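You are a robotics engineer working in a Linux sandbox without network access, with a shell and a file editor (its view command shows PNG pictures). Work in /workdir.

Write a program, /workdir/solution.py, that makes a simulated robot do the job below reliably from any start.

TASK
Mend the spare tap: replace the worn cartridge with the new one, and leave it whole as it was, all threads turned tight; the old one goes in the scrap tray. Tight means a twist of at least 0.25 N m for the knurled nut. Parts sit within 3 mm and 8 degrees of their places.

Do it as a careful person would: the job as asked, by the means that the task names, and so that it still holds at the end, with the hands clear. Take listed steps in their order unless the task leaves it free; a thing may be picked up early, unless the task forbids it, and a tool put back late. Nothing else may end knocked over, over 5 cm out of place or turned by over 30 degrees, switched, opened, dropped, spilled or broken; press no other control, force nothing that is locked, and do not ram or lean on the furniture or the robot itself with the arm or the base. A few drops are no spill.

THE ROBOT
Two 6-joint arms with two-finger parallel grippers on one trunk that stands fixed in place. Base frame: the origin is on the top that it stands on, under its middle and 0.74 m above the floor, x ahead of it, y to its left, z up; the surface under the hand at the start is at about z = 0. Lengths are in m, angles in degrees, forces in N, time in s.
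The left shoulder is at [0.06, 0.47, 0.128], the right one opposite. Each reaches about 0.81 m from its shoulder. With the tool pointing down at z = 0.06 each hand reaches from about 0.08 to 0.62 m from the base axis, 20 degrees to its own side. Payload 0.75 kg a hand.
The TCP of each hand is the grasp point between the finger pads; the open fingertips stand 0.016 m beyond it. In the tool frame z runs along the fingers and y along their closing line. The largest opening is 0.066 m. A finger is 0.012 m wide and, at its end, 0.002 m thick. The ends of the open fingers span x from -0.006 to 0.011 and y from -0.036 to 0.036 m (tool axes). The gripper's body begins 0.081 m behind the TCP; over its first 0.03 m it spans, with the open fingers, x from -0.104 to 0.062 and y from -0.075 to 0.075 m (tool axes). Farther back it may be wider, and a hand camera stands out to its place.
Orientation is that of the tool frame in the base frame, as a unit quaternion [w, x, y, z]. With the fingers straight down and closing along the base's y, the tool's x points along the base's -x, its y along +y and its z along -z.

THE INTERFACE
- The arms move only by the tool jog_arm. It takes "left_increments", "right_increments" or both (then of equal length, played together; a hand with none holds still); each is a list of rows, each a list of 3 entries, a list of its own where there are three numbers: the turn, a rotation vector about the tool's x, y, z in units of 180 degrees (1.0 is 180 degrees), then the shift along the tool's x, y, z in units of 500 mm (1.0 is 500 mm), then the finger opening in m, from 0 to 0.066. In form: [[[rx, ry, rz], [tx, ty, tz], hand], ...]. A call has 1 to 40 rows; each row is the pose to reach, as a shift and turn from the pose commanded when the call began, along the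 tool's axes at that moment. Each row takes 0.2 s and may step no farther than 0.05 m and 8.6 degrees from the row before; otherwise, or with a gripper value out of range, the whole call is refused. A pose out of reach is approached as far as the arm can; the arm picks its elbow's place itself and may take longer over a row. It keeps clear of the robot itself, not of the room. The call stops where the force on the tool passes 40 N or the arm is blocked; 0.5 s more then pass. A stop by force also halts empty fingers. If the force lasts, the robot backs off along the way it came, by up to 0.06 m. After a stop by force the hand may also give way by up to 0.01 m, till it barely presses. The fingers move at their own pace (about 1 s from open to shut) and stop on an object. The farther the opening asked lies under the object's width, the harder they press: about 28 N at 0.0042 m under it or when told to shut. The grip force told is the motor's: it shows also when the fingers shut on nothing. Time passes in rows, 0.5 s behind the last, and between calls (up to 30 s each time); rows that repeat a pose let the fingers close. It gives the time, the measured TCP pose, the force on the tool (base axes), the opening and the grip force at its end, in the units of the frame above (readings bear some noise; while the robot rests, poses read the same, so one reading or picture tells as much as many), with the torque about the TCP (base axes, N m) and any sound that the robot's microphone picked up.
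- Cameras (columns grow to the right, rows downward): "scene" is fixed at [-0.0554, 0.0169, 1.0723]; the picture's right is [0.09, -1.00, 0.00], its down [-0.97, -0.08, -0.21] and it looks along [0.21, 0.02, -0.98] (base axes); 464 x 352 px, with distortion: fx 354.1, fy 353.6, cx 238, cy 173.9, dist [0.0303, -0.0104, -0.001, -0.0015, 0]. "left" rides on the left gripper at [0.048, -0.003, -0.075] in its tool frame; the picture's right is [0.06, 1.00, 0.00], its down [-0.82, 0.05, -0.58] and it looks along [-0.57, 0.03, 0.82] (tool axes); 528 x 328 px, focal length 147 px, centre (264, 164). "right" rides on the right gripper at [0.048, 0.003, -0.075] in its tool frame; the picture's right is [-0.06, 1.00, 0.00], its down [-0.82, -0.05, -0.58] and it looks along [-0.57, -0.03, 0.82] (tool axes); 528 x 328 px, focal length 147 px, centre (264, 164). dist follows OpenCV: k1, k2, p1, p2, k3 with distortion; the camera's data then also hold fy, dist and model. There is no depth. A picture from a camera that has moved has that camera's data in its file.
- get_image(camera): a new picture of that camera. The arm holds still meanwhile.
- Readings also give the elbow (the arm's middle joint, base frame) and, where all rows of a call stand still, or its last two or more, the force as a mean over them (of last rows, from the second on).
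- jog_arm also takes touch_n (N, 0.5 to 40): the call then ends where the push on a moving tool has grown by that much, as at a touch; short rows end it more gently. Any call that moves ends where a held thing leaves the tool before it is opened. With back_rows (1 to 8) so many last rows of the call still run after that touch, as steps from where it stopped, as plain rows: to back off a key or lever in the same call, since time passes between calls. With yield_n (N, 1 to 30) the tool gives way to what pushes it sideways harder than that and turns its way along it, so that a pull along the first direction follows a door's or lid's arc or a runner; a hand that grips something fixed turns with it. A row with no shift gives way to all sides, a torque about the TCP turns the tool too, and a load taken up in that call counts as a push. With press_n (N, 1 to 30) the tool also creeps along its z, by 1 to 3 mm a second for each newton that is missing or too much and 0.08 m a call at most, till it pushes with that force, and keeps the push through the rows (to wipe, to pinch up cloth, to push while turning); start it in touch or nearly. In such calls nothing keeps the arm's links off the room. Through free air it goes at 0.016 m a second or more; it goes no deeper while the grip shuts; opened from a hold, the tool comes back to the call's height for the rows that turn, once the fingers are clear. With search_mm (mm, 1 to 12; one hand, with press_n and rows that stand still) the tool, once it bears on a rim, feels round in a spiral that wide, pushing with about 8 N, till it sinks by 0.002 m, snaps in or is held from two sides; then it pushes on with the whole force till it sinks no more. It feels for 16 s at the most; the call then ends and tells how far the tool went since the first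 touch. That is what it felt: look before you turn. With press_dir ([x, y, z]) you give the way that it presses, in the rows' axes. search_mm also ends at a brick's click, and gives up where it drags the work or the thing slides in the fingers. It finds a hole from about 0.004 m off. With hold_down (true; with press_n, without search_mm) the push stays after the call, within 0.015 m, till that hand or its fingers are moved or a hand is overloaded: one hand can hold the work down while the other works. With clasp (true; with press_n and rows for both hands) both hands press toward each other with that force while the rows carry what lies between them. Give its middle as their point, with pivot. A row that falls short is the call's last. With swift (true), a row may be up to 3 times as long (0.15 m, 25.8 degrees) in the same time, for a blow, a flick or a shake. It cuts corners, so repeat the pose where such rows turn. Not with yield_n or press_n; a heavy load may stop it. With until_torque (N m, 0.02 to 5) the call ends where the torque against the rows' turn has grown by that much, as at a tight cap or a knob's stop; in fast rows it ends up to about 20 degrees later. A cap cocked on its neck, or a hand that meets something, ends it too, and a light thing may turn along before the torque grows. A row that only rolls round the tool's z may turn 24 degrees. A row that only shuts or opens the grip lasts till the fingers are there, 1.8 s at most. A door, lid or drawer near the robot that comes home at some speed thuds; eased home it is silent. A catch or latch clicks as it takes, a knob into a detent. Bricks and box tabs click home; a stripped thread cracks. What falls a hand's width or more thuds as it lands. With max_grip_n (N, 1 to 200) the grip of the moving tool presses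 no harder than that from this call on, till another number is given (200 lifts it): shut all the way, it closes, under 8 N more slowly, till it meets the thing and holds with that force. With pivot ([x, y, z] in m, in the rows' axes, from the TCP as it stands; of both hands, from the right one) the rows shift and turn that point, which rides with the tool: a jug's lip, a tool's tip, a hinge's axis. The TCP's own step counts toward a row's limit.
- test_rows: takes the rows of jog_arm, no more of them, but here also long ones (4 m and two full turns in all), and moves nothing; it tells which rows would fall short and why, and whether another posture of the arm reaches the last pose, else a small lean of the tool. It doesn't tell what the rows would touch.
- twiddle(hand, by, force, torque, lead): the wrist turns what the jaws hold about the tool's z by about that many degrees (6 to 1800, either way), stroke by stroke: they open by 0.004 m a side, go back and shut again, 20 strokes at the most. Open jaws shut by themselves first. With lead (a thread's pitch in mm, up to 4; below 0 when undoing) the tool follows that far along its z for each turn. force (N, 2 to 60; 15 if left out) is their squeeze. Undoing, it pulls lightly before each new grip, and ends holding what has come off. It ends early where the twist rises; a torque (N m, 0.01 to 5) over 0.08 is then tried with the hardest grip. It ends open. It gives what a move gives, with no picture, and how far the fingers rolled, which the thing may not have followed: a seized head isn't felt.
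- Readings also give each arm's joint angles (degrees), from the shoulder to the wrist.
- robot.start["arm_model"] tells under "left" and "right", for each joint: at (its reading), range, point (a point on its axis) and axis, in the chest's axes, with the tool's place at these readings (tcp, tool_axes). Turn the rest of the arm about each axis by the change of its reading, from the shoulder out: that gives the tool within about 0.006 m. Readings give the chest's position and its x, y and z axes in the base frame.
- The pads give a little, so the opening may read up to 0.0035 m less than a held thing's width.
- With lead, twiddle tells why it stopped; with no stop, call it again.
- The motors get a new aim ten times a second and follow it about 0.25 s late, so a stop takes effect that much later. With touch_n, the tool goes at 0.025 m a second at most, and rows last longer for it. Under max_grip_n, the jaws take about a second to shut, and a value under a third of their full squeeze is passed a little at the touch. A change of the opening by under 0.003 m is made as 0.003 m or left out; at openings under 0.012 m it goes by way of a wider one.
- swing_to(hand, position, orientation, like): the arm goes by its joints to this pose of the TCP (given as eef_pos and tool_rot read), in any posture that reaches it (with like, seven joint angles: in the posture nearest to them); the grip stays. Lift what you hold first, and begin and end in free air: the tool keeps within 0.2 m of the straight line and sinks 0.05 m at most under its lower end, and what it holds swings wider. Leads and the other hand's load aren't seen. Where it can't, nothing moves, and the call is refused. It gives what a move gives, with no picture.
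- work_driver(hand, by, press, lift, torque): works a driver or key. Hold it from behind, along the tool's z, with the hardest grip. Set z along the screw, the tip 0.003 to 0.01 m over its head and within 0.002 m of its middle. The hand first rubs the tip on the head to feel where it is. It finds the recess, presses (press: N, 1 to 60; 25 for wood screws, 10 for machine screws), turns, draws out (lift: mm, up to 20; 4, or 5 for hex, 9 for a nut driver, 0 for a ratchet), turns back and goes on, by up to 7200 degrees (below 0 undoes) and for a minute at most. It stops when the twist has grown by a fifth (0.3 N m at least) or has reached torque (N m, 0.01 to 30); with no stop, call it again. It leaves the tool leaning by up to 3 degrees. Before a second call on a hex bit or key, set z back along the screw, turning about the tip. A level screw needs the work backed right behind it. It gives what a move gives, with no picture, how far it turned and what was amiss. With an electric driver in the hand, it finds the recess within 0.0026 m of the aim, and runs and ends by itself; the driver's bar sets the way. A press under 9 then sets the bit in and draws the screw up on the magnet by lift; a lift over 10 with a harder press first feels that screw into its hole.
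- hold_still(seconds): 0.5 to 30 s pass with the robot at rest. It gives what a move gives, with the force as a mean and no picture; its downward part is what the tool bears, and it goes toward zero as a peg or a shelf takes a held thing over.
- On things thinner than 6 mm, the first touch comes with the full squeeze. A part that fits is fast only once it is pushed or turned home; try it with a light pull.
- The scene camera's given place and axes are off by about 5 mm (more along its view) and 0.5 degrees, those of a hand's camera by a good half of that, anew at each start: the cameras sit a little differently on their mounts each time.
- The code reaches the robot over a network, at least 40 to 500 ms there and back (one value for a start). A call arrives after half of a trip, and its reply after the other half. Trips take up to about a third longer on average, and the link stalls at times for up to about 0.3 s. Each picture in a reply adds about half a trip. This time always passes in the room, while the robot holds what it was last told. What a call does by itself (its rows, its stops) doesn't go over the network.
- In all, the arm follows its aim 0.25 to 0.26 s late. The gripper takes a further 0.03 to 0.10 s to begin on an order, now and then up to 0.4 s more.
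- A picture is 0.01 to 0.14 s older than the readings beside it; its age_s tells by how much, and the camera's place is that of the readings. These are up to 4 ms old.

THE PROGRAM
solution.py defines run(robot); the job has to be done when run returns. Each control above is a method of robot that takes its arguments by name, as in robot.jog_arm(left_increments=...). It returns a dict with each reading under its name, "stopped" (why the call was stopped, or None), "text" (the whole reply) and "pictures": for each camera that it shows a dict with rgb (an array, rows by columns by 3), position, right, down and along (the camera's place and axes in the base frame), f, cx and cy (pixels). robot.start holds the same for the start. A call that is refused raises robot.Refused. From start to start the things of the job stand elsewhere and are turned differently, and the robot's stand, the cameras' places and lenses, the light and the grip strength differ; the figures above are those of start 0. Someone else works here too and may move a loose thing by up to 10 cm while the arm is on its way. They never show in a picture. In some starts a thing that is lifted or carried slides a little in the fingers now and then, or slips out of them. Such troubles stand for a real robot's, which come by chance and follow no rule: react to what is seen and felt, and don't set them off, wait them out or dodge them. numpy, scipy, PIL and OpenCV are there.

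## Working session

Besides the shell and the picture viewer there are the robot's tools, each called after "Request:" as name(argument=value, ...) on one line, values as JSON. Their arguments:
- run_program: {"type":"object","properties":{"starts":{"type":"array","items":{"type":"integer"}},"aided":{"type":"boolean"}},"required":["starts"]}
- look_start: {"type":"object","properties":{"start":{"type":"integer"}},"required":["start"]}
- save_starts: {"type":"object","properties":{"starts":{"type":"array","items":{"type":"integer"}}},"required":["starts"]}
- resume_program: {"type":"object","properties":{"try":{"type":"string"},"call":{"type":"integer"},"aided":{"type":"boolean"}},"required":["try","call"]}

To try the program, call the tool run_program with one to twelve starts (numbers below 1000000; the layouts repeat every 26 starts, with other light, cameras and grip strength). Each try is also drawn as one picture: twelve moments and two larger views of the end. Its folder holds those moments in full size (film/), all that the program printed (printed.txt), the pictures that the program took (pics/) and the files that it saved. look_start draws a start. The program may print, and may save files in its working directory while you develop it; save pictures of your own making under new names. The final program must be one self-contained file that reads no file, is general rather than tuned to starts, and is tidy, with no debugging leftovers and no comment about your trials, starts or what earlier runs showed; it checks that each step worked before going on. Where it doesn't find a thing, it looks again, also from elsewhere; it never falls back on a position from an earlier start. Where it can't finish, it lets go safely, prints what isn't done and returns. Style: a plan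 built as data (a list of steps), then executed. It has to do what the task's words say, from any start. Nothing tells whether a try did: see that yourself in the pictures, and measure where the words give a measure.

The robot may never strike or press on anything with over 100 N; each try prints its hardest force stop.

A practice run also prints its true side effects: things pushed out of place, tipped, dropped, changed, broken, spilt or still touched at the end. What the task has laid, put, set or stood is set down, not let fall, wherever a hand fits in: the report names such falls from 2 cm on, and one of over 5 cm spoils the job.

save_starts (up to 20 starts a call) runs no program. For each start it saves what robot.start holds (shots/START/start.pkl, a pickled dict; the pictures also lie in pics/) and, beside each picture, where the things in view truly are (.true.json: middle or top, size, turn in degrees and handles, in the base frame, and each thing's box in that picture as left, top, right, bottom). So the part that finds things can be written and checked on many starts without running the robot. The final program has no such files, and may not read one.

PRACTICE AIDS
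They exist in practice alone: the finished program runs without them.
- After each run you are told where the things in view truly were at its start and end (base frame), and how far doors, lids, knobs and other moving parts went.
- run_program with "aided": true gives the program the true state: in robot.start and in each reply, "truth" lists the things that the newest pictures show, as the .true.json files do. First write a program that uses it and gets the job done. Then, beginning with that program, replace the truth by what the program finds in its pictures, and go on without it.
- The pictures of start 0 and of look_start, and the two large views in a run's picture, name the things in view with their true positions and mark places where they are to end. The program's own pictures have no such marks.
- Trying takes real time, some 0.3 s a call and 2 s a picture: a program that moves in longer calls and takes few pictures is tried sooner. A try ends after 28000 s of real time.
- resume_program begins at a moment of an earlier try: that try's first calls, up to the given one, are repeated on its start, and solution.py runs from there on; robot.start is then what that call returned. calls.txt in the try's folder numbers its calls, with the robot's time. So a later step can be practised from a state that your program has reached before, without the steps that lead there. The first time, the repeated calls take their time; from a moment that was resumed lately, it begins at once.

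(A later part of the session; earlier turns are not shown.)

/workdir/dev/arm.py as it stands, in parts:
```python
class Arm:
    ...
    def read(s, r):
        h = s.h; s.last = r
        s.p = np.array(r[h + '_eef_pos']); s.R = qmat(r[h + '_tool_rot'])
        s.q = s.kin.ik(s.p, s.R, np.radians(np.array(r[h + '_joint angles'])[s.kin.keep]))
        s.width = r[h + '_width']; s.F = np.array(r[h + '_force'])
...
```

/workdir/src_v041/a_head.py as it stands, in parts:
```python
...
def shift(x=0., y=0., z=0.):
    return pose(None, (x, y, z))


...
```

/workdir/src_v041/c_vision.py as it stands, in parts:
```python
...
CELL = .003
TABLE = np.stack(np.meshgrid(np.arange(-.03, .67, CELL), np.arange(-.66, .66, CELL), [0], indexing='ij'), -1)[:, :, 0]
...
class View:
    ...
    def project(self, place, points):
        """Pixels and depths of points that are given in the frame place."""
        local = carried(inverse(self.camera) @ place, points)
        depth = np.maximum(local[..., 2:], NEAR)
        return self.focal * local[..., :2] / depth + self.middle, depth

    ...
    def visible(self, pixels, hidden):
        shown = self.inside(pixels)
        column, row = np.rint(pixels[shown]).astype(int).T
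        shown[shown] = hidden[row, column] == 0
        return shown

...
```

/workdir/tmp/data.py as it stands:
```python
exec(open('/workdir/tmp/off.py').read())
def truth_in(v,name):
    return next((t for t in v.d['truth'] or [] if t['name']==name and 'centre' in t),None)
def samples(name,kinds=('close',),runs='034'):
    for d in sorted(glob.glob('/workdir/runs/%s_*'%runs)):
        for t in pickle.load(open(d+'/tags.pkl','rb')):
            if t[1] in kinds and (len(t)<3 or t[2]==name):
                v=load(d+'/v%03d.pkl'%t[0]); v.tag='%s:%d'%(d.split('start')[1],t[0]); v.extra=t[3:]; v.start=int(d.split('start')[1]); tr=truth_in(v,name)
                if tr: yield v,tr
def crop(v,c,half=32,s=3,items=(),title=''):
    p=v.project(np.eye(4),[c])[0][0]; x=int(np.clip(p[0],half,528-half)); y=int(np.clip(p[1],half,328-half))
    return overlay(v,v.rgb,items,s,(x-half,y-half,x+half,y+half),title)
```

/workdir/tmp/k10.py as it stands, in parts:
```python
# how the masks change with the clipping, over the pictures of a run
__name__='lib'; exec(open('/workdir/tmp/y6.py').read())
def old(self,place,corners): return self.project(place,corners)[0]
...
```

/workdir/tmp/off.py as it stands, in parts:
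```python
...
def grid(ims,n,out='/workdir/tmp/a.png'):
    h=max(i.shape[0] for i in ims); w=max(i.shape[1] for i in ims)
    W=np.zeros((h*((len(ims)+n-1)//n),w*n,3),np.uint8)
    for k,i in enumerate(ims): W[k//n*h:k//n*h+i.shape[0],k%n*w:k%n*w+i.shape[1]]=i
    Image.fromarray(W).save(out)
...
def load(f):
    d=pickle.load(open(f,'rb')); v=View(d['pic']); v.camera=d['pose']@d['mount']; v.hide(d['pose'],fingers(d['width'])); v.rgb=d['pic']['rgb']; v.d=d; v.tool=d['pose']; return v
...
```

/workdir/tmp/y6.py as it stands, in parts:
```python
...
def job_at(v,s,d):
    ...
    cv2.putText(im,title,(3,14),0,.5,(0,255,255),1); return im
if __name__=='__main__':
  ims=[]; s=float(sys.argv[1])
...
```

```bash
cd /workdir && ./lg 041_start143 nut,tray 308 326 | cut -c1-220; ./lg 041_start143 nut,tray 394 432 | cut -c1-220; grep -i "tray\|basket" runs/041_start143/log.txt | grep look | sed 's/.*\(#[0-9]*\) look.*\(tray [^;]*\).*/\1 \2/' | awk 'NR%6==0' | head -40
```

```text
 #308 look nut [72, -286, 23] y-31.0 t90; tray [107, -207, 13] y-88.0 t0
 likely knurled nut 1 spots 0.5s: 0.77 [95.2 -277.8 25.2] t88; 0.65 [95.2 -274.2 24.4] t92; 0.54 [99.4 -274.6 20.3] t91; 0.42 [95.7 -276.4 10.0] t179; 0.20 [95.2 -272.6 9.8] t1
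 fit_loose 0.84 [59.7 -307.7 22.2] yaw 59.2 lean [75.7 -45.2]
 fit_loose 0.52 [85.1 -304.2 18.4] yaw 143.6 lean [54.0 72.9]
 fit_loose 0.60 [62.9 -289.4 17.4] yaw -34.1 lean [-51.3 -75.9]
 fit_loose 0.57 [69.6 -297.9 16.4] yaw 20.5 lean [31.1 -176.1]
 fit_loose 0.44 [73.0 -297.3 -5.8] yaw -0.1 lean [1.1 1.2]
 < find_loose 0.80 [95.2 -277.8 25.2] t88; 0.59 [95.2 -274.2 24.4] t92; 0.57 [99.4 -274.6 20.3] t91; 0.50 [95.7 -276.4 10.0] t179; 0.32 [95.2 -272.6 9.8] t1
 > pick knurled nut
 > choose knurled nut
 < choose (Grasp(stage=2, yaw=0, pitch=0, grip=Grip(height=0.0125, width=0.047)), 0)
 #309 414s r [98.4 -271.5 236.2] yaw 59.9 lean [0.5 -0.2] F [0.3, -1.0, -1.4] Tz 0.01 w 65.9 g 0.0
 #310 416s r [96.1 -272.0 98.5] yaw 60.2 lean [-0.3 0.1] F [0.7, 0.4, 3.1] Tz 0.04 w 65.9 g 0.1
 #311 look nut [72, -286, 23] y-31.0 t90; tray [107, -207, 13] y-88.0 t0
 fit_loose 0.80 [79.6 -301.5 25.9] yaw 59.5 lean [76.1 -45.1]
 fit_loose 0.60 [109.6 -293.1 18.1] yaw 149.7 lean [46.5 78.8]
 fit_loose 0.59 [87.5 -280.0 14.6] yaw -29.6 lean [-44.9 -79.3]
 fit_loose 0.48 [85.5 -287.2 17.5] yaw -55.3 lean [-83.9 -158.5]
 fit_loose 0.34 [79.9 -276.1 2.2] yaw 0.1 lean [1.0 1.9]
 > take right knurled nut
 #312 417s r [91.2 -284.1 83.8] yaw 59.8 lean [0.6 -0.0] F [0.7, 3.4, 0.2] Tz 0.02 w 65.9 g 0.0
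 #313 418s r [87.6 -287.1 72.8] yaw 59.3 lean [-0.6 0.1] F [-0.8, -0.1, 0.2] Tz 0.02 w 65.9 g 0.0
 #314 419s r [87.2 -287.7 62.2] yaw 59.5 lean [-0.4 0.1] F [0.1, 0.1, 2.0] Tz 0.02 w 65.9 g 0.0
 #315 420s r [87.2 -288.8 52.6] yaw 59.5 lean [-0.4 -0.0] F [-0.7, -0.3, 1.0] Tz 0.01 w 65.9 g 0.0
 #316 421s r [87.4 -288.0 48.9] yaw 59.5 lean [-0.4 -0.0] F [0.2, 0.7, 1.0] Tz -0.02 w 65.9 g 0.0
 #317 422s r [87.6 -288.1 45.8] yaw 59.4 lean [-0.1 -0.2] F [0.1, -0.1, 1.8] Tz 0.03 w 65.9 g 0.0
 #318 423s r [87.3 -289.1 42.8] yaw 59.2 lean [-0.1 -0.0] F [0.2, 0.7, 2.3] Tz -0.01 w 65.9 g 0.1
 #319 424s r [87.4 -288.0 40.9] yaw 59.2 lean [-0.2 -0.1] F [-0.4, -1.4, 10.0] Tz 0.06 w 65.8 g 0.1
 #320 424s r [87.1 -292.0 41.7] yaw 59.1 lean [0.9 -0.2] F [0.1, 1.1, -2.4] Tz -0.03 w 65.9 g 0.1
 #321 425s r [87.2 -290.8 47.4] yaw 59.2 lean [1.2 -0.2] F [0.8, 0.2, -3.1] Tz 0.02 w 65.9 g 0.0
 #322 426s r [87.6 -288.5 54.9] yaw 59.1 lean [1.1 -0.1] F [-0.6, 0.6, -1.8] Tz 0.01 w 65.9 g 0.0
 #323 427s r [87.7 -288.5 62.0] yaw 59.1 lean [1.1 -0.1] F [0.4, 0.5, -2.9] Tz 0.0 w 65.9 g 0.0
 #324 428s r [87.0 -287.3 90.9] yaw 59.1 lean [0.0 -0.2] F [0.9, 1.0, -2.5] Tz -0.02 w 65.9 g 0.0
!! take off the knurled nut: the fingers met something on their way to the knurled nut
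 > fetch right knurled nut
 > survey knurled nut
 #325 432s r [219.9 -301.1 283.1] yaw 1.4 lean [-3.6 -29.7] F [-2.5, -2.0, -2.2] Tz -0.03 w 65.9 g 0.1
 #326 433s r [221.2 -298.7 274.3] yaw 0.9 lean [-3.6 -29.3] F [0.6, -0.1, 2.4] Tz 0.05 w 65.9 g 0.0
 #394 look nut [70, -287, 23] y-26.0 t90; tray [106, -208, 13] y-87.0 t0
 < survey (0.1, -0.3) at 394
 likely knurled nut 23 spots 1.2s: 0.80 [66.8 -297.3 25.1] t90; 0.80 [66.8 -297.3 25.1] t90; 0.60 [66.7 -309.0 19.7] t90; 0.58 [67.8 -298.0 24.8] t91; 0.55 [65.1 -305.6 19.7] t89
 > find_loose right knurled nut
 #395 538s r [19.5 -300.1 238.9] yaw 0.1 lean [0.1 19.6] F [-0.5, -0.6, -0.1] Tz 0.0 w 65.9 g 0.1
 #396 540s r [26.9 -309.8 118.7] yaw -0.3 lean [0.2 20.4] F [-0.3, 0.2, 1.3] Tz -0.02 w 65.9 g 0.1
 #397 look nut [70, -287, 23] y-26.0 t90; tray [106, -208, 13] y-87.0 t0
 likely knurled nut 1 spots 0.6s: 0.77 [98.2 -277.3 19.6] t88; 0.71 [98.8 -275.3 19.5] t90; 0.40 [97.0 -276.9 9.7] t178; 0.30 [95.7 -288.1 14.3] t1
 fit_loose 0.55 [71.5 -315.0 16.3] yaw 67.0 lean [81.5 -34.7]
 fit_loose 0.61 [76.3 -289.2 16.9] yaw -117.0 lean [-80.0 40.7]
 fit_loose 0.55 [71.4 -298.7 25.2] yaw 65.2 lean [95.2 -150.6]
 fit_loose 0.49 [76.6 -299.3 4.8] yaw 0.2 lean [-0.3 1.0]
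 < find_loose 0.66 [98.2 -277.3 19.6] t88; 0.66 [98.8 -275.3 19.5] t90; 0.47 [97.0 -276.9 9.7] t178; 0.39 [95.7 -288.1 14.3] t1
 > pick knurled nut
 > choose knurled nut
 < choose (Grasp(stage=2, yaw=0, pitch=0, grip=Grip(height=0.0125, width=0.047)), 0)
 #398 545s r [100.1 -272.0 235.0] yaw 65.8 lean [0.4 0.1] F [-0.5, -1.5, -2.1] Tz -0.01 w 65.9 g 0.0
 #399 546s r [98.8 -271.8 93.2] yaw 65.9 lean [-0.6 -0.1] F [-0.2, -0.2, 2.0] Tz 0.05 w 65.9 g 0.1
 #400 look nut [70, -287, 23] y-26.0 t90; tray [106, -208, 13] y-87.0 t0
 fit_loose 0.84 [78.5 -303.4 25.7] yaw 65.2 lean [80.7 -37.2]
 fit_loose 0.80 [89.1 -280.4 24.4] yaw -114.8 lean [-81.4 37.4]
 fit_loose 0.41 [86.6 -287.1 23.7] yaw 87.8 lean [124.0 -128.3]
 fit_loose 0.33 [101.2 -288.4 -5.6] yaw 0.3 lean [-0.8 1.3]
 > take right knurled nut
 #401 548s r [89.9 -284.0 78.2] yaw 65.4 lean [0.4 -0.0] F [0.5, 2.8, -0.6] Tz -0.01 w 65.9 g 0.1
 #402 549s r [86.1 -286.9 68.3] yaw 65.4 lean [-0.4 0.0] F [0.2, 0.1, 1.6] Tz 0.04 w 65.9 g 0.1
 #403 550s r [85.0 -289.8 57.2] yaw 65.4 lean [-0.4 -0.1] F [0.1, 0.2, 2.0] Tz 0.02 w 65.9 g 0.0
 #404 551s r [84.3 -289.7 49.6] yaw 65.1 lean [-0.1 -0.1] F [0.2, 0.1, 0.9] Tz 0.0 w 65.9 g 0.2
 #405 552s r [84.3 -289.2 46.2] yaw 65.0 lean [-0.1 -0.1] F [0.0, 0.3, 2.1] Tz -0.02 w 65.9 g 0.1
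 #406 553s r [84.6 -289.4 43.2] yaw 65.5 lean [0.1 -0.2] F [-0.4, -0.8, 1.8] Tz 0.0 w 65.9 g 0.0
 #407 554s r [85.5 -289.8 40.0] yaw 64.8 lean [0.1 0.2] F [0.1, 0.5, 1.8] Tz -0.03 w 65.9 g 0.0
 #408 555s r [85.2 -289.9 37.8] yaw 65.0 lean [0.2 0.1] F [0.5, 0.5, 1.5] Tz 0.02 w 65.9 g 0.1
 #409 556s r [84.7 -290.1 35.9] yaw 65.2 lean [0.2 0.1] F [-0.4, -0.3, 2.3] Tz 0.01 w 65.9 g 0.0
 #410 558s r [84.5 -290.6 35.1] yaw 65.4 lean [0.4 -0.1] F [-1.3, 1.1, 4.1] Tz 0.0 w 45.4 g 32.5
 #411 look nut [72, -288, 23] y-26.0 t90; tray [106, -208, 13] y-87.0 t0
 fit_held 0.73 [15.0 0.1 9.7] yaw 0.0 lean [-0.0 91.7]
 #412 560s r [84.3 -295.2 79.5] yaw 65.4 lean [1.3 -0.1] F [0.1, 1.1, -3.7] Tz -0.02 w 45.4 g 32.6
 > park right
 > parking right right
 < parking 0.0s (array([263.5, -336.0, 22.7]), 90, 90, 0)
 > set_down right
 #413 564s r [275.3 -334.8 240.0] yaw 0.6 lean [-0.3 -2.7] F [-2.9, -0.5, -2.6] Tz 0.01 w 45.4 g 32.8
 #414 566s r [284.9 -332.2 87.4] yaw -0.4 lean [-0.8 -1.1] F [-0.2, 0.1, 1.3] Tz 0.03 w 45.4 g 32.7
 #415 look nut [279, -327, 75] y-92.0 t88; tray [106, -208, 13] y-87.0 t0
 fit_held 0.59 [14.6 0.2 9.8] yaw 0.0 lean [-0.0 91.8]
 #416 567s r [281.0 -335.3 74.5] yaw -0.3 lean [-0.6 -1.4] F [0.5, -0.2, 0.5] Tz 0.02 w 45.4 g 33.1
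 #417 568s r [279.7 -335.4 63.1] yaw 0.2 lean [0.1 -1.6] F [0.5, 0.0, 0.9] Tz -0.03 w 45.4 g 32.7
 #418 569s r [278.3 -335.6 54.2] yaw 0.3 lean [0.1 -1.8] F [0.1, -0.1, 0.3] Tz 0.0 w 45.4 g 32.8
 #419 570s r [277.9 -336.0 45.3] yaw -0.2 lean [0.2 -1.9] F [1.0, 1.0, 1.2] Tz -0.02 w 45.4 g 32.8
 #420 570s r [278.4 -335.7 42.1] yaw -0.2 lean [0.1 -1.8] F [0.3, -0.2, 0.9] Tz -0.04 w 45.4 g 32.6
 #421 572s r [278.4 -335.6 38.9] yaw -0.1 lean [0.1 -1.7] F [-0.3, 0.2, 0.6] Tz -0.01 w 45.4 g 32.6
 #422 572s r [278.3 -335.8 36.1] yaw -0.1 lean [0.1 -1.7] F [0.6, 0.2, 0.7] Tz -0.02 w 45.4 g 32.9
 #423 573s r [279.1 -335.9 34.9] yaw 0.3 lean [0.2 -1.3] F [-3.6, -1.6, 11.7] Tz -0.06 w 45.6 g 33.5
 > release right
 #424 574s r [279.1 -335.8 34.9] yaw 0.4 lean [0.2 -1.3] F [-0.1, 0.7, 11.3] Tz -0.05 w 45.4 g 32.9
 #425 575s r [279.2 -335.9 34.9] yaw 0.4 lean [0.2 -1.3] F [0.4, 1.5, 4.8] Tz -0.04 w 45.4 g 32.5
 #426 576s r [279.1 -336.1 34.8] yaw 0.4 lean [0.2 -1.3] F [1.5, 1.0, -0.1] Tz 0.01 w 65.4 g 0.0
 #427 577s r [276.0 -338.6 37.6] yaw 0.3 lean [0.8 -2.0] F [0.5, 0.2, -2.2] Tz -0.02 w 65.4 g 0.0
 #428 578s r [277.6 -338.0 42.9] yaw 0.4 lean [0.9 -2.3] F [-0.2, 0.0, -3.5] Tz -0.01 w 65.4 g 0.1
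 #429 579s r [279.1 -337.2 49.8] yaw 0.3 lean [1.0 -2.1] F [0.2, 0.8, -2.6] Tz 0.0 w 65.4 g 0.1
 #430 580s r [279.6 -336.4 56.8] yaw 0.2 lean [1.0 -2.3] F [0.9, 0.2, -3.5] Tz -0.01 w 65.4 g 0.0
 #431 581s r [279.1 -336.3 64.0] yaw 0.2 lean [1.0 -2.1] F [-0.2, -0.1, -2.8] Tz 0.0 w 65.4 g 0.1
 #432 582s r [279.0 -335.9 70.9] yaw 0.2 lean [1.0 -2.1] F [-0.9, 0.0, -3.1] Tz 0.01 w 65.4 g 0.2
#22 tray [149, -225, 13] y-79.0 t0
#42 tray [149, -225, 13] y-79.0 t0
#60 tray [149, -225, 13] y-79.0 t0
#90 tray [149, -225, 13] y-79.0 t0
#186 tray [149, -225, 13] y-79.0 t0
#275 tray [149, -225, 13] y-79.0 t0
#311 tray [107, -207, 13] y-88.0 t0
#356 tray [106, -207, 13] y-87.0 t0
#397 tray [106, -208, 13] y-87.0 t0
#458 tray [106, -208, 13] y-87.0 t0
#516 tray [106, -208, 13] y-87.0 t0
#565 tray [106, -207, 13] y-87.0 t0
#586 tray [106, -207, 13] y-87.0 t0
#606 tray [106, -207, 13] y-87.0 t0
#626 tray [106, -207, 13] y-87.0 t0
#656 tray [106, -207, 13] y-87.0 t0
#741 tray [106, -207, 13] y-87.0 t0
#795 tray [106, -207, 13] y-87.0 t0
#849 tray [106, -207, 13] y-87.0 t0
#904 tray [106, -207, 13] y-87.0 t0
#984 tray [106, -207, 13] y-87.0 t0
#1038 tray [106, -207, 13] y-87.0 t0
#1124 tray [106, -207, 13] y-87.0 t0
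```

```bash
cd /workdir && W=200 ./lv 041_start148 cover 903 1100 | grep -v 'fit_loose' | head -90
```

```text
 #903 look cover [235, -265, 24] y62 t180
 < is_seated True
== step 17 at call 903: put on the dome cover
 #906 look cover [235, -265, 24] y62 t180
 < survey (0.22, -0.1) at 906
 likely dome cover 21 spots 5.9s: 0.71 [237 -259 30] t178; 0.69 [234 -266 33] t91; 0.68 [183 -249 33] t95; 0.66 [235 -266 20] t178; 0.66 [234 -262 28] t138
 #909 look cover [235, -265, 24] y62 t180
 likely dome cover 1 spots 1.5s: 0.84 [237 -266 26] t179; 0.83 [227 -263 27] t85; 0.63 [229 -268 23] t93; 0.60 [251 -269 28] t139; 0.59 [238 -266 27] t4
 < find_loose 0.76 [237 -266 26] t179; 0.72 [227 -263 27] t85; 0.65 [229 -268 23] t93; 0.58 [236 -265 23] t91; 0.57 [238 -266 27] t4
 < choose (Grasp(stage=2, yaw=-45, pitch=-35, grip=Grip(height=0.023, width=0.053)), 0)
 #912 look cover [235, -265, 24] y62 t180
 > take right dome cover
 #926 look cover [234, -266, 24] y62 t180
 fit_held 0.73 [16 0 -10]
 > park right
 > parking right right
 < parking 14.5s (array([350.3, -407.8, 26]), 90, 90, 104)
 > set_down right
 #930 look cover [333, -391, 81] y-122 t94
 fit_held 0.71 [16 0 -10]
 > release right
 #953 look cover [332, -393, 27] y-125 t90
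 likely dome cover 1 spots 1.6s: 0.74 [336 -402 24] t90; 0.65 [335 -403 27] t93; 0.63 [337 -400 25] t89; 0.58 [334 -397 23] t91; 0.44 [329 -406 33] t135
 < find_loose 0.58 [334 -397 23] t91; 0.54 [336 -402 24] t90; 0.45 [335 -403 27] t93; 0.43 [337 -400 25] t89; 0.24 [329 -406 33] t135
 < choose (Grasp(stage=2, yaw=0, pitch=0, grip=Grip(height=0.023, width=0.053)), 0)
 #956 look cover [332, -393, 27] y-125 t90
 > take right dome cover
 #968 look cover [330, -396, 27] y-125 t90
 fit_held 0.62 [25 0 9]
 > park right
 > parking right right
 < parking 0.1s (array([330.5, -378.0, 26]), 90, 90, 0)
 > set_down right
 #972 look cover [356, -374, 83] y85 t87
 fit_held 0.54 [25 0 9]
 > release right
 #993 look cover [353, -379, 27] y87 t90
 likely dome cover 1 spots 1.6s: 0.71 [351 -383 32] t90; 0.63 [352 -383 22] t90; 0.62 [352 -384 22] t91; 0.39 [351 -375 32] t136; 0.38 [347 -382 28] t178
 < find_loose 0.71 [351 -383 32] t90; 0.43 [352 -383 22] t90; 0.42 [352 -384 22] t91; 0.19 [351 -375 32] t136; 0.18 [347 -382 28] t178
 < choose (Grasp(stage=1, yaw=0, pitch=-35, grip=Grip(height=0.023, width=0.053)), 0)
 #996 look cover [353, -379, 27] y87 t90
 > take right dome cover
 #1010 look cover [353, -381, 27] y87 t90
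 fit_held 0.46 [20 0 20]
 > park right
 > parking right right
 < parking 0.7s (array([383.8, -425.7, 0]), 1, 0, -60)
 > set_down right
!! put on the dome cover: the dome cover has left the fingers
 #1016 look cover [498, -458, 24] y175 t180
 < survey (0.34, -0.3) at 1016
 likely dome cover 7 spots 2.8s: 0.44 [243 -390 22] t93; 0.41 [253 -393 33] t90; 0.36 [230 -398 23] t90; 0.34 [467 -564 28] t90; 0.34 [477 -516 33] t136
 #1019 look cover [498, -458, 24] y175 t180
 < survey (0.22, -0.3) at 1019
 likely dome cover 6 spots 1.8s: 0.48 [148 -305 33] t90; 0.46 [179 -280 22] t90; 0.42 [175 -276 28] t133; 0.41 [173 -276 38] t135; 0.40 [182 -279 32] t89
 #1022 look cover [498, -458, 24] y175 t180
 < survey (0.1, -0.3) at 1022
 likely dome cover 5 spots 1.0s: 0.46 [134 -305 23] t91; 0.45 [127 -295 28] t88; 0.43 [156 -273 38] t134; 0.41 [137 -309 32] t88; 0.40 [178 -273 28] t134
 #1025 look cover [498, -458, 24] y175 t180
 < survey (0.34, -0.1) at 1025
 likely dome cover 2 spots 0.8s: 0.35 [271 -322 28] t132; 0.28 [274 -356 32] t89; 0.26 [271 -323 28] t135; 0.26 [290 -352 23] t90; 0.24 [296 -327 31] t179
 #1028 look cover [498, -458, 24] y175 t180
 < survey (0.22, -0.1) at 1028
 likely dome cover 13 spots 3.8s: 0.51 [182 -217 33] t83; 0.47 [181 -233 28] t94; 0.41 [178 -248 28] t135; 0.37 [107 59 28] t134; 0.35 [112 54 38] t134
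 #1031 look cover [498, -458, 24] y175 t180
 < survey (0.1, -0.1) at 1031
 likely dome cover 16 spots 3.8s: 0.71 [79 138 29] t133; 0.56 [81 154 27] t133; 0.45 [72 113 34] t134; 0.38 [115 -221 33] t134; 0.37 [65 -263 23] t90
 #1036 look cover [498, -458, 24] y175 t180
 likely dome cover 1 spots 1.5s: 0.79 [57 150 28] t88; 0.52 [55 154 33] t90; 0.45 [55 154 33] t90; 0.28 [59 161 28] t134; 0.28 [63 150 28] t134
 < find_loose 0.57 [57 150 28] t88; 0.50 [63 150 28] t134; 0.30 [55 154 33] t90; 0.29 [59 161 28] t134; 0.27 [55 154 33] t90
 #1039 look cover [498, -458, 24] y175 t180
 < survey (0.34, 0.1) at 1039
 likely dome cover 1 spots 0.5s: 0.20 [293 -124 20] t1; 0.20 [294 -119 20] t179; 0.18 [287 -123 29] t135; 0.00 [293 -120 23] t90; 0.00 [292 -124 23] t90
 #1042 look cover [498, -458, 24] y175 t180
 < survey (0.22, 0.1) at 1042
 likely dome cover 2 spots 0.5s: 0.00 [67 99 20] t0; 0.00 [286 -152 20] t0; 0.00 [284 -124 23] t90; 0.00 [298 -115 23] t90; 0.00 [311 -115 23] t90
 #1045 look cover [498, -458, 24] y175 t180
 < survey (0.1, 0.1) at 1045
 likely dome cover 7 spots 1.6s: 0.34 [21 183 28] t90; 0.33 [91 158 38] t134; 0.33 [27 183 33] t90; 0.32 [110 251 34] t130; 0.31 [125 276 29] t135
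 #1048 look cover [498, -458, 24] y175 t180
 < survey (0.34, 0.3) at 1048
 likely dome cover 0 spots 0.0s:
 #1051 look cover [498, -458, 24] y175 t180
 < survey (0.22, 0.3) at 1051
 likely dome cover 3 spots 0.6s: 0.26 [257 215 28] t90; 0.24 [275 220 23] t90; 0.00 [276 229 20] t0; 0.00 [66 96 20] t0; 0.00 [66 148 20] t0
 #1054 look cover [498, -458, 24] y175 t180
 < survey (0.1, 0.3) at 1054
 likely dome cover 7 spots 1.6s: 0.63 [31 189 27] t85; 0.55 [36 191 33] t91; 0.43 [29 187 32] t90; 0.41 [22 184 22] t90; 0.40 [66 303 23] t88
 #1057 look cover [498, -458, 24] y175 t180
 likely dome cover 1 spots 1.7s: 0.22 [53 142 23] t89; 0.21 [59 137 39] t135; 0.21 [61 144 28] t136; 0.21 [52 144 23] t89; 0.20 [51 141 30] t176
```

```bash
cd /workdir && W=200 ./lv 041_start142 cover 820 1082 | head -150
```

```text
!! put on the dome cover: the dome cover has left the fingers
 #823 look cover [271, -321, 24] y-18 t180
 < survey (0.22, -0.3) at 823
 likely dome cover 11 spots 3.1s: 0.65 [274 -309 23] t90; 0.65 [274 -309 20] t1; 0.64 [275 -308 28] t178; 0.58 [274 -308 22] t90; 0.56 [271 -310 22] t90
 #826 look cover [271, -321, 24] y-18 t180
 likely dome cover 1 spots 1.8s: 0.76 [269 -312 24] t178; 0.67 [261 -315 21] t88; 0.55 [282 -313 30] t140; 0.55 [263 -310 34] t91; 0.55 [271 -312 23] t2
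 fit_loose 0.61 [275 -308 49]
 fit_loose 0.63 [252 -302 17]
 fit_loose 0.56 [274 -309 45]
 fit_loose 0.56 [296 -313 28]
 fit_loose 0.64 [273 -308 -5]
 fit_loose 0.56 [269 -313 46]
 fit_loose 0.50 [256 -291 28]
 fit_loose 0.57 [273 -304 54]
 < find_loose 0.68 [269 -312 24] t178; 0.65 [261 -315 21] t88; 0.59 [271 -312 23] t2; 0.55 [282 -313 30] t140; 0.55 [263 -310 34] t91
 < choose (Grasp(stage=2, yaw=-30, pitch=-20, grip=Grip(height=0.023, width=0.053)), 0)
 #829 look cover [271, -321, 24] y-18 t180
 fit_loose 0.72 [274 -313 49]
 fit_loose 0.65 [252 -306 27]
 fit_loose 0.56 [274 -311 5]
 fit_loose 0.47 [264 -313 41]
 fit_loose 0.55 [293 -317 33]
 > take right dome cover
 #841 look cover [271, -320, 24] y-19 t180
 fit_held 0.69 [13 -0 -12]
 > park right
 > parking right right
 < parking 1.7s (array([300.0, -376.9, 34]), 103, 90, 61)
 > set_down right
 #845 look cover [285, -347, 75] y103 t101
 fit_held 0.58 [13 -0 -12]
 > release right
 #868 look cover [285, -355, 27] y9 t90
 likely dome cover 1 spots 1.7s: 0.82 [290 -347 24] t85; 0.77 [284 -347 23] t91; 0.77 [286 -346 23] t90; 0.72 [286 -348 22] t88; 0.32 [286 -348 26] t2
 < find_loose 0.77 [286 -346 23] t90; 0.62 [290 -347 24] t85; 0.57 [284 -347 23] t91; 0.52 [286 -348 22] t88; 0.12 [286 -348 26] t2
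 < choose (Grasp(stage=2, yaw=180, pitch=0, grip=Grip(height=0.023, width=0.053)), 0)
 #871 look cover [285, -355, 27] y9 t90
 fit_loose 0.48 [285 -373 25]
 fit_loose 0.47 [260 -357 26]
 fit_loose 0.50 [308 -362 17]
 fit_loose 0.58 [281 -334 17]
 fit_loose 0.33 [283 -356 -5]
 > take right dome cover
 #883 look cover [286, -355, 27] y9 t90
 fit_held 0.41 [-24 -0 8]
 > park right
 > parking right right
 < parking 0.5s (array([326.4, -366.3, 26]), 90, 90, -151)
 > set_down right
 #887 look cover [311, -382, 76] y24 t87
 fit_held 0.61 [-24 0 11]
 > release right
 #909 look cover [305, -385, 27] y-54 t90
 likely dome cover 1 spots 1.8s: 0.71 [315 -377 23] t88; 0.56 [316 -379 21] t90; 0.52 [315 -367 22] t91; 0.34 [308 -362 38] t133; 0.33 [314 -389 33] t133
 < find_loose 0.51 [315 -377 23] t88; 0.36 [316 -379 21] t90; 0.32 [315 -367 22] t91; 0.14 [308 -362 38] t133; 0.13 [314 -389 33] t133
 #912 look cover [305, -385, 27] y-54 t90
 < survey (0.34, -0.3) at 912
 likely dome cover 6 spots 2.6s: 0.70 [312 -375 27] t92; 0.63 [315 -374 32] t91; 0.62 [323 -404 33] t90; 0.61 [314 -375 22] t92; 0.49 [303 -360 28] t137
 #915 look cover [305, -385, 27] y-54 t90
 likely dome cover 1 spots 1.8s: 0.77 [315 -377 24] t88; 0.56 [312 -373 22] t91; 0.53 [315 -378 27] t90; 0.42 [313 -368 27] t90; 0.33 [315 -388 28] t135
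 fit_loose 0.49 [302 -355 16]
 fit_loose 0.62 [294 -388 17]
 fit_loose 0.45 [323 -395 21]
 fit_loose 0.62 [303 -356 21]
 fit_loose 0.44 [309 -366 41]
 fit_loose 0.34 [309 -364 58]
 fit_loose 0.33 [309 -363 47]
 fit_loose 0.34 [312 -365 -5]
 < find_loose 0.63 [315 -377 24] t88; 0.59 [312 -373 22] t91; 0.52 [313 -368 27] t90; 0.49 [315 -378 27] t90; 0.38 [315 -388 28] t135
 < choose (Grasp(stage=1, yaw=0, pitch=-20, grip=Grip(height=0.023, width=0.053)), 0)
 #918 look cover [305, -385, 27] y-54 t90
 fit_loose 0.57 [304 -359 17]
 fit_loose 0.54 [296 -391 18]
 fit_loose 0.59 [306 -357 29]
 fit_loose 0.56 [326 -399 21]
 fit_loose 0.31 [311 -368 38]
 > take right dome cover
!! put on the dome cover: the fingers did not get the dome cover
 #939 look cover [329, -373, 27] y-167 t90
 < survey (0.34, -0.3) at 939
 likely dome cover 6 spots 2.9s: 0.78 [339 -368 27] t93; 0.63 [337 -368 22] t91; 0.48 [334 -346 28] t134; 0.46 [341 -365 23] t92; 0.42 [331 -374 33] t131
 #942 look cover [329, -373, 27] y-167 t90
 likely dome cover 1 spots 1.7s: 0.49 [337 -357 27] t90; 0.46 [337 -358 27] t89; 0.30 [337 -380 28] t134; 0.28 [337 -363 19] t179; 0.27 [340 -348 32] t130
 fit_loose 0.48 [346 -388 24]
 fit_loose 0.75 [330 -345 31]
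 fit_loose 0.40 [335 -358 37]
 fit_loose 0.37 [335 -356 40]
 fit_loose 0.42 [335 -363 44]
 fit_loose 0.34 [335 -358 -2]
 < find_loose 0.61 [337 -358 27] t89; 0.49 [337 -357 27] t90; 0.35 [337 -380 28] t134; 0.35 [340 -348 32] t130; 0.33 [337 -363 19] t179
 < choose (Grasp(stage=1, yaw=180, pitch=50, grip=Grip(height=0.023, width=0.053)), 0)
 #945 look cover [329, -373, 27] y-167 t90
 fit_loose 0.20 [332 -339 32]
 fit_loose 0.21 [348 -377 34]
 fit_loose 0.30 [333 -343 38]
 fit_loose 0.23 [326 -350 49]
 fit_loose 0.25 [332 -351 36]
!! put on the dome cover: the dome cover is not as it seemed
 #948 look cover [329, -373, 27] y-167 t90
 < survey (0.34, -0.3) at 948
 likely dome cover 6 spots 2.5s: 0.75 [339 -367 32] t92; 0.62 [337 -368 22] t90; 0.58 [333 -356 22] t91; 0.48 [334 -343 38] t135; 0.47 [341 -364 27] t92
 #951 look cover [329, -373, 27] y-167 t90
 likely dome cover 1 spots 1.9s: 0.63 [340 -370 20] t90; 0.56 [340 -367 23] t91; 0.49 [340 -367 24] t90; 0.38 [336 -358 28] t90; 0.30 [342 -377 26] t133
 fit_loose 0.62 [315 -377 20]
 fit_loose 0.79 [330 -348 18]
 fit_loose 0.48 [345 -389 21]
 fit_loose 0.60 [358 -360 24]
 fit_loose 0.42 [335 -356 45]
 fit_loose 0.40 [332 -356 56]
 fit_loose 0.36 [335 -360 -11]
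 fit_loose 0.30 [335 -356 42]
 < find_loose 0.68 [340 -367 23] t91; 0.63 [340 -370 20] t90; 0.49 [336 -358 28] t90; 0.49 [340 -367 24] t90; 0.36 [342 -377 26] t133
 < choose (Grasp(stage=1, yaw=0, pitch=-35, grip=Grip(height=0.023, width=0.053)), 1)
 #954 look cover [329, -373, 27] y-167 t90
 fit_loose 0.61 [336 -349 22]
 fit_loose 0.63 [322 -379 19]
 fit_loose 0.63 [365 -363 20]
 fit_loose 0.54 [351 -392 21]
 fit_loose 0.35 [338 -361 36]
 > take right dome cover
!! put on the dome cover: the fingers did not get the dome cover
 #975 look cover [341, -371, 27] y-163 t90
 < survey (0.34, -0.3) at 975
 likely dome cover 7 spots 3.2s: 0.59 [350 -367 22] t93; 0.54 [348 -367 22] t90; 0.51 [348 -345 28] t137; 0.43 [351 -361 33] t92; 0.42 [356 -343 28] t135
 #978 look cover [341, -371, 27] y-163 t90
 likely dome cover 1 spots 2.0s: 0.57 [350 -358 21] t89; 0.48 [349 -355 27] t91; 0.36 [348 -355 32] t90; 0.27 [351 -347 33] t135; 0.27 [345 -362 24] t175
 fit_loose 0.61 [326 -374 18]
 fit_loose 0.44 [356 -385 30]
 fit_loose 0.50 [370 -361 26]
 fit_loose 0.42 [343 -355 56]
 fit_loose 0.34 [347 -356 40]
 fit_loose 0.39 [350 -357 -5]
 fit_loose 0.37 [347 -356 42]
 < find_loose 0.59 [350 -358 21] t89; 0.46 [349 -355 27] t91; 0.43 [348 -355 32] t90; 0.34 [351 -347 33] t135; 0.32 [349 -360 21] t3
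 #981 look cover [341, -371, 27] y-163 t90
 likely dome cover 1 spots 2.0s: 0.58 [350 -360 22] t89; 0.51 [349 -355 27] t91; 0.35 [348 -355 33] t91; 0.31 [351 -373 31] t136; 0.27 [353 -350 33] t136
 fit_loose 0.61 [326 -373 19]
 fit_loose 0.46 [356 -387 24]
 fit_loose 0.50 [371 -360 26]
 fit_loose 0.41 [347 -354 44]
 fit_loose 0.40 [345 -355 53]
 fit_loose 0.38 [350 -358 -9]
 fit_loose 0.39 [347 -356 39]
 < find_loose 0.60 [350 -360 22] t89; 0.49 [349 -355 27] t91; 0.43 [348 -355 33] t91; 0.36 [351 -373 31] t136; 0.34 [353 -350 33] t136
 #984 look cover [341, -371, 27] y-163 t90
 < survey (0.22, -0.3) at 984
 likely dome cover 15 spots 4.6s: 0.68 [360 -398 33] t88; 0.60 [349 -359 22] t91; 0.57 [339 -340 28] t136; 0.55 [347 -356 33] t90; 0.54 [352 -358 22] t88
 #987 look cover [341, -371, 27] y-163 t90
 < survey (0.1, -0.3) at 987
 likely dome cover 11 spots 2.6s: 0.62 [372 -407 23] t88; 0.59 [350 -382 28] t134; 0.55 [348 -362 27] t129; 0.48 [341 -362 25] t179; 0.47 [120 -380 33] t92
```

```bash
cd /workdir && export OMP_NUM_THREADS=1 OPENBLAS_NUM_THREADS=1; ./lg 041_start148 cover 996 1014 | cut -c1-260; python3 tmp/y6.py 1.5 041_148 1010 1016 1019 1036
```

```text
 #996 look cover [353, -379, 27] y87.0 t90
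 fit_loose 0.80 [326.9 -384.4 25.1] yaw 0.4 lean [0.7 -91.0]
 fit_loose 0.69 [344.0 -407.8 15.8] yaw 86.7 lean [89.7 -5.4]
 fit_loose 0.67 [348.7 -360.4 26.9] yaw -89.5 lean [-90.7 -1.0]
 fit_loose 0.31 [350.9 -381.2 51.4] yaw 77.5 lean [130.0 -32.7]
 fit_loose 0.33 [349.5 -384.4 43.7] yaw -63.8 lean [94.7 150.4]
 > take right dome cover
 #997 1208s r [358.4 -383.4 94.8] yaw 0.0 lean [-0.1 -35.0] F [-0.5, -0.4, 1.5] Tz 0.01 w 66.0 g 0.1
 #998 1208s r [357.1 -383.9 82.3] yaw 0.0 lean [-0.1 -35.1] F [-0.4, 0.6, 1.3] Tz -0.01 w 66.0 g 0.0
 #999 1209s r [358.2 -383.8 70.5] yaw 0.3 lean [0.2 -35.0] F [0.7, -0.2, 1.2] Tz 0.0 w 66.0 g 0.0
 #1000 1210s r [356.4 -384.1 58.1] yaw 0.6 lean [0.2 -35.1] F [0.9, -0.2, 1.2] Tz 0.04 w 66.0 g 0.0
 #1001 1211s r [357.4 -383.6 48.5] yaw 0.6 lean [0.2 -35.1] F [1.2, -0.1, 0.8] Tz -0.02 w 66.0 g 0.0
 #1002 1211s r [356.9 -384.2 46.5] yaw 0.5 lean [0.3 -35.0] F [1.2, 0.6, 1.7] Tz 0.0 w 66.0 g 0.1
 #1003 1212s r [356.9 -384.6 43.7] yaw 0.5 lean [0.3 -35.0] F [1.0, 0.5, 1.5] Tz -0.01 w 66.0 g 0.1
 #1004 1213s r [357.0 -384.7 40.3] yaw 0.5 lean [0.4 -35.0] F [0.3, -1.4, 1.3] Tz 0.0 w 66.0 g 0.1
 #1005 1214s r [357.2 -384.1 37.5] yaw 0.5 lean [0.3 -35.0] F [0.5, 0.2, 1.3] Tz 0.02 w 66.0 g 0.0
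 #1006 1214s r [356.4 -384.1 34.3] yaw 0.5 lean [0.2 -35.0] F [0.7, 0.8, 1.8] Tz 0.0 w 66.0 g 0.2
 #1007 1215s r [356.5 -384.1 32.4] yaw 0.5 lean [0.3 -35.1] F [0.1, -0.6, 0.7] Tz -0.03 w 66.0 g 0.1
 #1008 1216s r [356.6 -384.1 29.6] yaw 0.5 lean [0.3 -35.2] F [-0.4, -0.5, 1.4] Tz 0.02 w 66.0 g 0.1
 #1009 1218s r [356.9 -384.0 29.2] yaw 0.5 lean [0.2 -35.1] F [2.7, 0.7, 6.6] Tz 0.0 w 52.3 g 32.8
 #1010 look cover [353, -381, 27] y87.0 t90
 fit_held 0.46 [20.0 0.1 20.3] yaw -0.2 lean [0.1 124.1]
 #1011 1220s r [353.0 -384.7 70.1] yaw 0.7 lean [0.5 -36.3] F [0.1, 0.3, -2.9] Tz 0.0 w 52.0 g 32.2
 > park right
 > parking right right
 < parking 0.7s (array([383.8, -425.7, 0.4]), 1, 0, -60)
 > set_down right
 #1012 1223s r [361.1 -393.4 245.7] yaw -15.0 lean [7.1 -8.4] F [-0.7, 0.0, -0.3] Tz 0.01 w 0.0 g 21.8 ['heard: thud', 'stopped in row 10 (right hand): the held thing left the tool; the commanded pose is now the measured one']
 #1013 1225s r [360.8 -392.7 245.6] yaw -15.1 lean [6.7 -8.5] F [-0.4, 0.3, 0.4] Tz -0.02 w 65.7 g 0.0
!! put on the dome cover: the dome cover has left the fingers
 > obtain right dome cover
 > fetch right dome cover
 > survey dome cover
 #1014 1226s r [358.2 -302.4 281.3] yaw -0.1 lean [-0.7 -2.8] F [-3.3, -1.7, -1.1] Tz -0.02 w 65.7 g 0.0
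```

View /workdir/tmp/a.png

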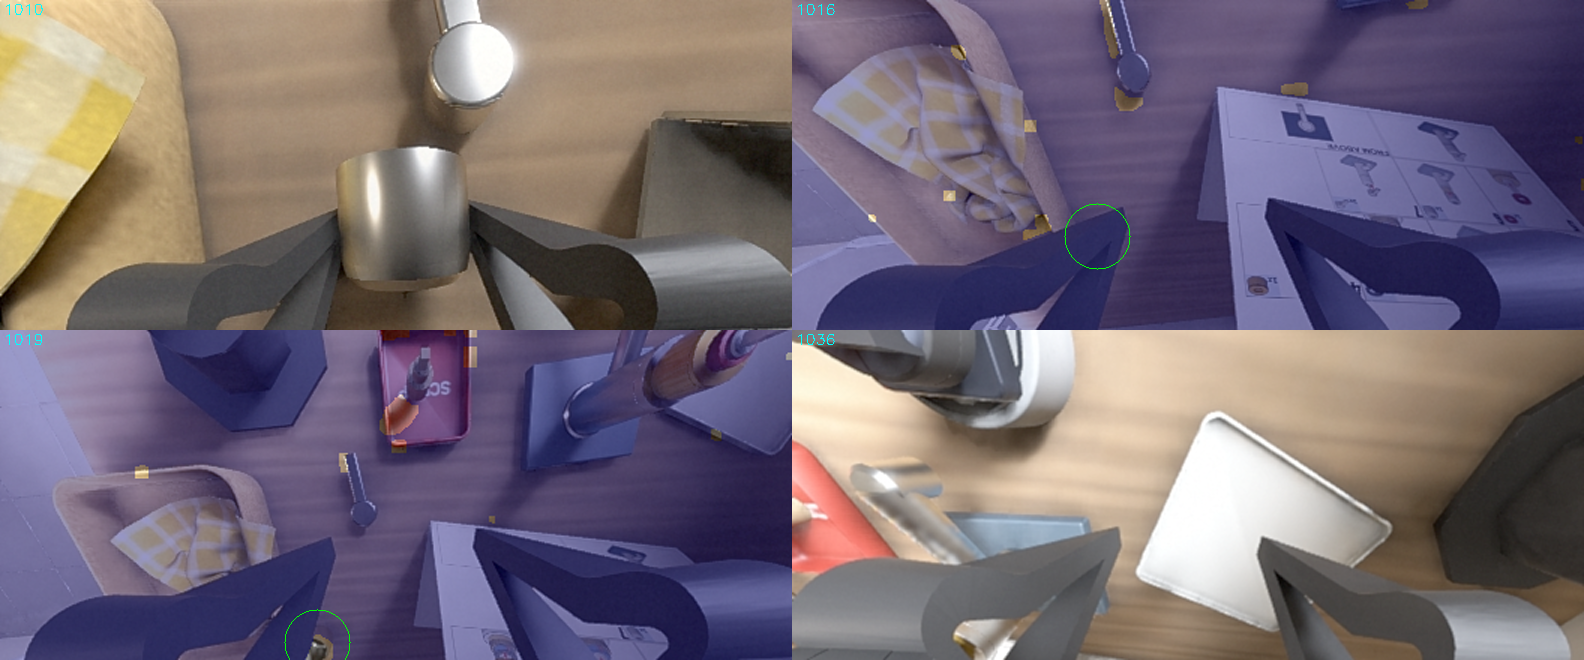

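```bash
cd /workdir && export OMP_NUM_THREADS=1 OPENBLAS_NUM_THREADS=1; cat tmp/jb.py tmp/off.py | head -70; cat > tmp/c1.py <<'E'
exec(open('/workdir/tmp/y6.py').read().replace("__name__=='__main__'","False"))
ims=[]
for d,n in (('/workdir/runs/041_start148/',1016),('/workdir/runs/041_start143/',299),('/workdir/runs/041_start120/',632)):
    import glob
    f=sorted(glob.glob(d+'v*.pkl'),key=lambda p:abs(int(p.split('/v')[-1][:-4])-n))[0]
    v=load(f); job=job_at(v,int(d.split('start')[1][:-1]),d)
    cnt=np.zeros(TABLE.shape[:2])
    for o,b in job.before.items():
        ok=np.ones(TABLE.shape[:2],bool)
        for dx,dy in (0,0),(.012,0),(-.012,0),(0,.012),(0,-.012):
            px,dep=b.project(shift(dx,dy,.01),TABLE); ok&=b.visible(px,b.hidden)
        cnt+=ok&(np.linalg.norm(TABLE[...,:2]-o,axis=-1)<.28)
    im=np.dstack([np.clip(cnt*60,0,255)]*3).astype(np.uint8); im[cnt==0]=(200,0,0)
    for x in np.arange(0,.67,.1):
        im[int((x+.03)/CELL),::4]=(0,255,0)
    for y in np.arange(-.6,.61,.1):
        im[::4,int((y+.66)/CELL)]=(0,255,0)
    ims.append(cv2.resize(im[::-1,::-1].copy(),None,fx=1.3,fy=1.3,interpolation=cv2.INTER_NEAREST))
grid(ims,3)
E
python3 tmp/c1.py
```

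```text
exec(open('/workdir/tmp/data.py').read())
import re
def leaflet_truth(s):
    S=start_truth(s); L=[p for k,p in S.items() if 'leaflet' in k][0]
    y=(yaw_of(L)+90)%180-90
    return standing(L[:3,3],y)@shift(-.0965)
class Rob:
    Refused=KeyError
    def __init__(s,n): s.start=pickle.load(open('/workdir/shots/%d/start.pkl'%(n%26),'rb'))
def mkjob(d):
    s=int(d.split('start')[1]); job=Job(Rob(s)); log=open(d+'/log.txt').read()
    m=re.search(r'== step (\d+) at call (\d+): look for room[^\n]*\n(.*?)(== step|> see_tap)',log,re.S)
    ns=[int(x) for x in re.findall(r'#(\d+) look',m.group(3))][:2]
    for n in ns:
        v=load(d+'/v%03d.pkl'%n); job.tap=v.d['state']['tap']; job.main=getattr(job,v.d['state']['main'])
        v.hide(job.tap,tap_model(job.mounted)); job.bare|=v.wood()
    job.leaflet=leaflet_truth(s); job.s=s
    return job
def dirs():
    seen={}
    for d in sorted(glob.glob('/workdir/runs/03[034]_*')): seen[int(d.split('start')[1])%26]=d
    return [seen[k] for k in sorted(seen)]
def job_at(v,s):
    job=Job(Rob(s)); d=v.d['state']; N=dict(PARTS,loose=LOOSE_NUT)
    for k in 'tap leaflet places axes failures'.split(): setattr(job,k,d[k])
    job.mounted=[N[n] for n in d['mounted']]; job.main=getattr(job,d['main'])
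    job.bare=np.unpackbits(d['bare'])[:TABLE[...,0].size].reshape(TABLE.shape[:2]).astype(bool); return job
import sys, pickle, glob, json, time
from PIL import Image
for _f in sorted(glob.glob('/workdir/src/*.py')): exec(open(_f).read())
np.set_printoptions(precision=2,suppress=True,linewidth=220,floatmode='fixed',sign=' ')
def qpose(rd,h):
    q=rd[h+'_tool_rot']; return pose(Rotation.from_quat([q[1],q[2],q[3],q[0]]).as_matrix(),rd[h+'_eef_pos'])
def overlay(v,rgb,items,s=3,box=(150,10,380,230),title=''):
    im=((rgb/255.)**.7*255).astype(np.uint8); im=cv2.resize(im,None,fx=s,fy=s,interpolation=cv2.INTER_CUBIC)
    for place,solids in items:
      P,px,nr,ct,_=v.edges(place,solids)
      if not len(P): continue
      ms,ws=v.nearest_edge(px,nr,ct,1.5)
      for q,m,w in zip(px,ms,ws):
        c=(0,255,0) if w>.25 and abs(m)<.5 else (255,255,0) if w>.25 and abs(m)<1 else (255,0,255)
        cv2.circle(im,tuple(np.round(((q+.5)*s-.5)*8).astype(int)),7,c,-1,cv2.LINE_AA,3)
    im=np.ascontiguousarray(im[box[1]*s:box[3]*s,box[0]*s:box[2]*s]); cv2.putText(im,title,(3,14),0,.5,(0,255,255),1); return im
def grid(ims,n,out='/workdir/tmp/a.png'):
    h=max(i.shape[0] for i in ims); w=max(i.shape[1] for i in ims)
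    W=np.zeros((h*((len(ims)+n-1)//n),w*n,3),np.uint8)
    for k,i in enumerate(ims): W[k//n*h:k//n*h+i.shape[0],k%n*w:k%n*w+i.shape[1]]=i
    Image.fromarray(W).save(out)
def start_truth(s):
    T={}
    for f in glob.glob(f'/workdir/shots/{s%26}/pics/*.true.json'):
        for t in json.load(open(f))['things']:
            if 'centre' in t: T[t['name']]=t
    y=T['spare tap']['yaw']+90; a=np.array(T['spare tap']['centre'][:2])+.03*np.array([np.cos(np.radians(y)),np.sin(np.radians(y))])
    P={k:standing([*t['centre'][:2],0],t.get('yaw',0)+90) for k,t in T.items()}; P['tap']=standing([*a,0],y); return P
def load(f):
    d=pickle.load(open(f,'rb')); v=View(d['pic']); v.camera=d['pose']@d['mount']; v.hide(d['pose'],fingers(d['width'])); v.rgb=d['pic']['rgb']; v.d=d; v.tool=d['pose']; return v
def looks(run,s): return sorted(glob.glob(f'/workdir/runs/{run:03d}_start{s}/v*.pkl'))
```

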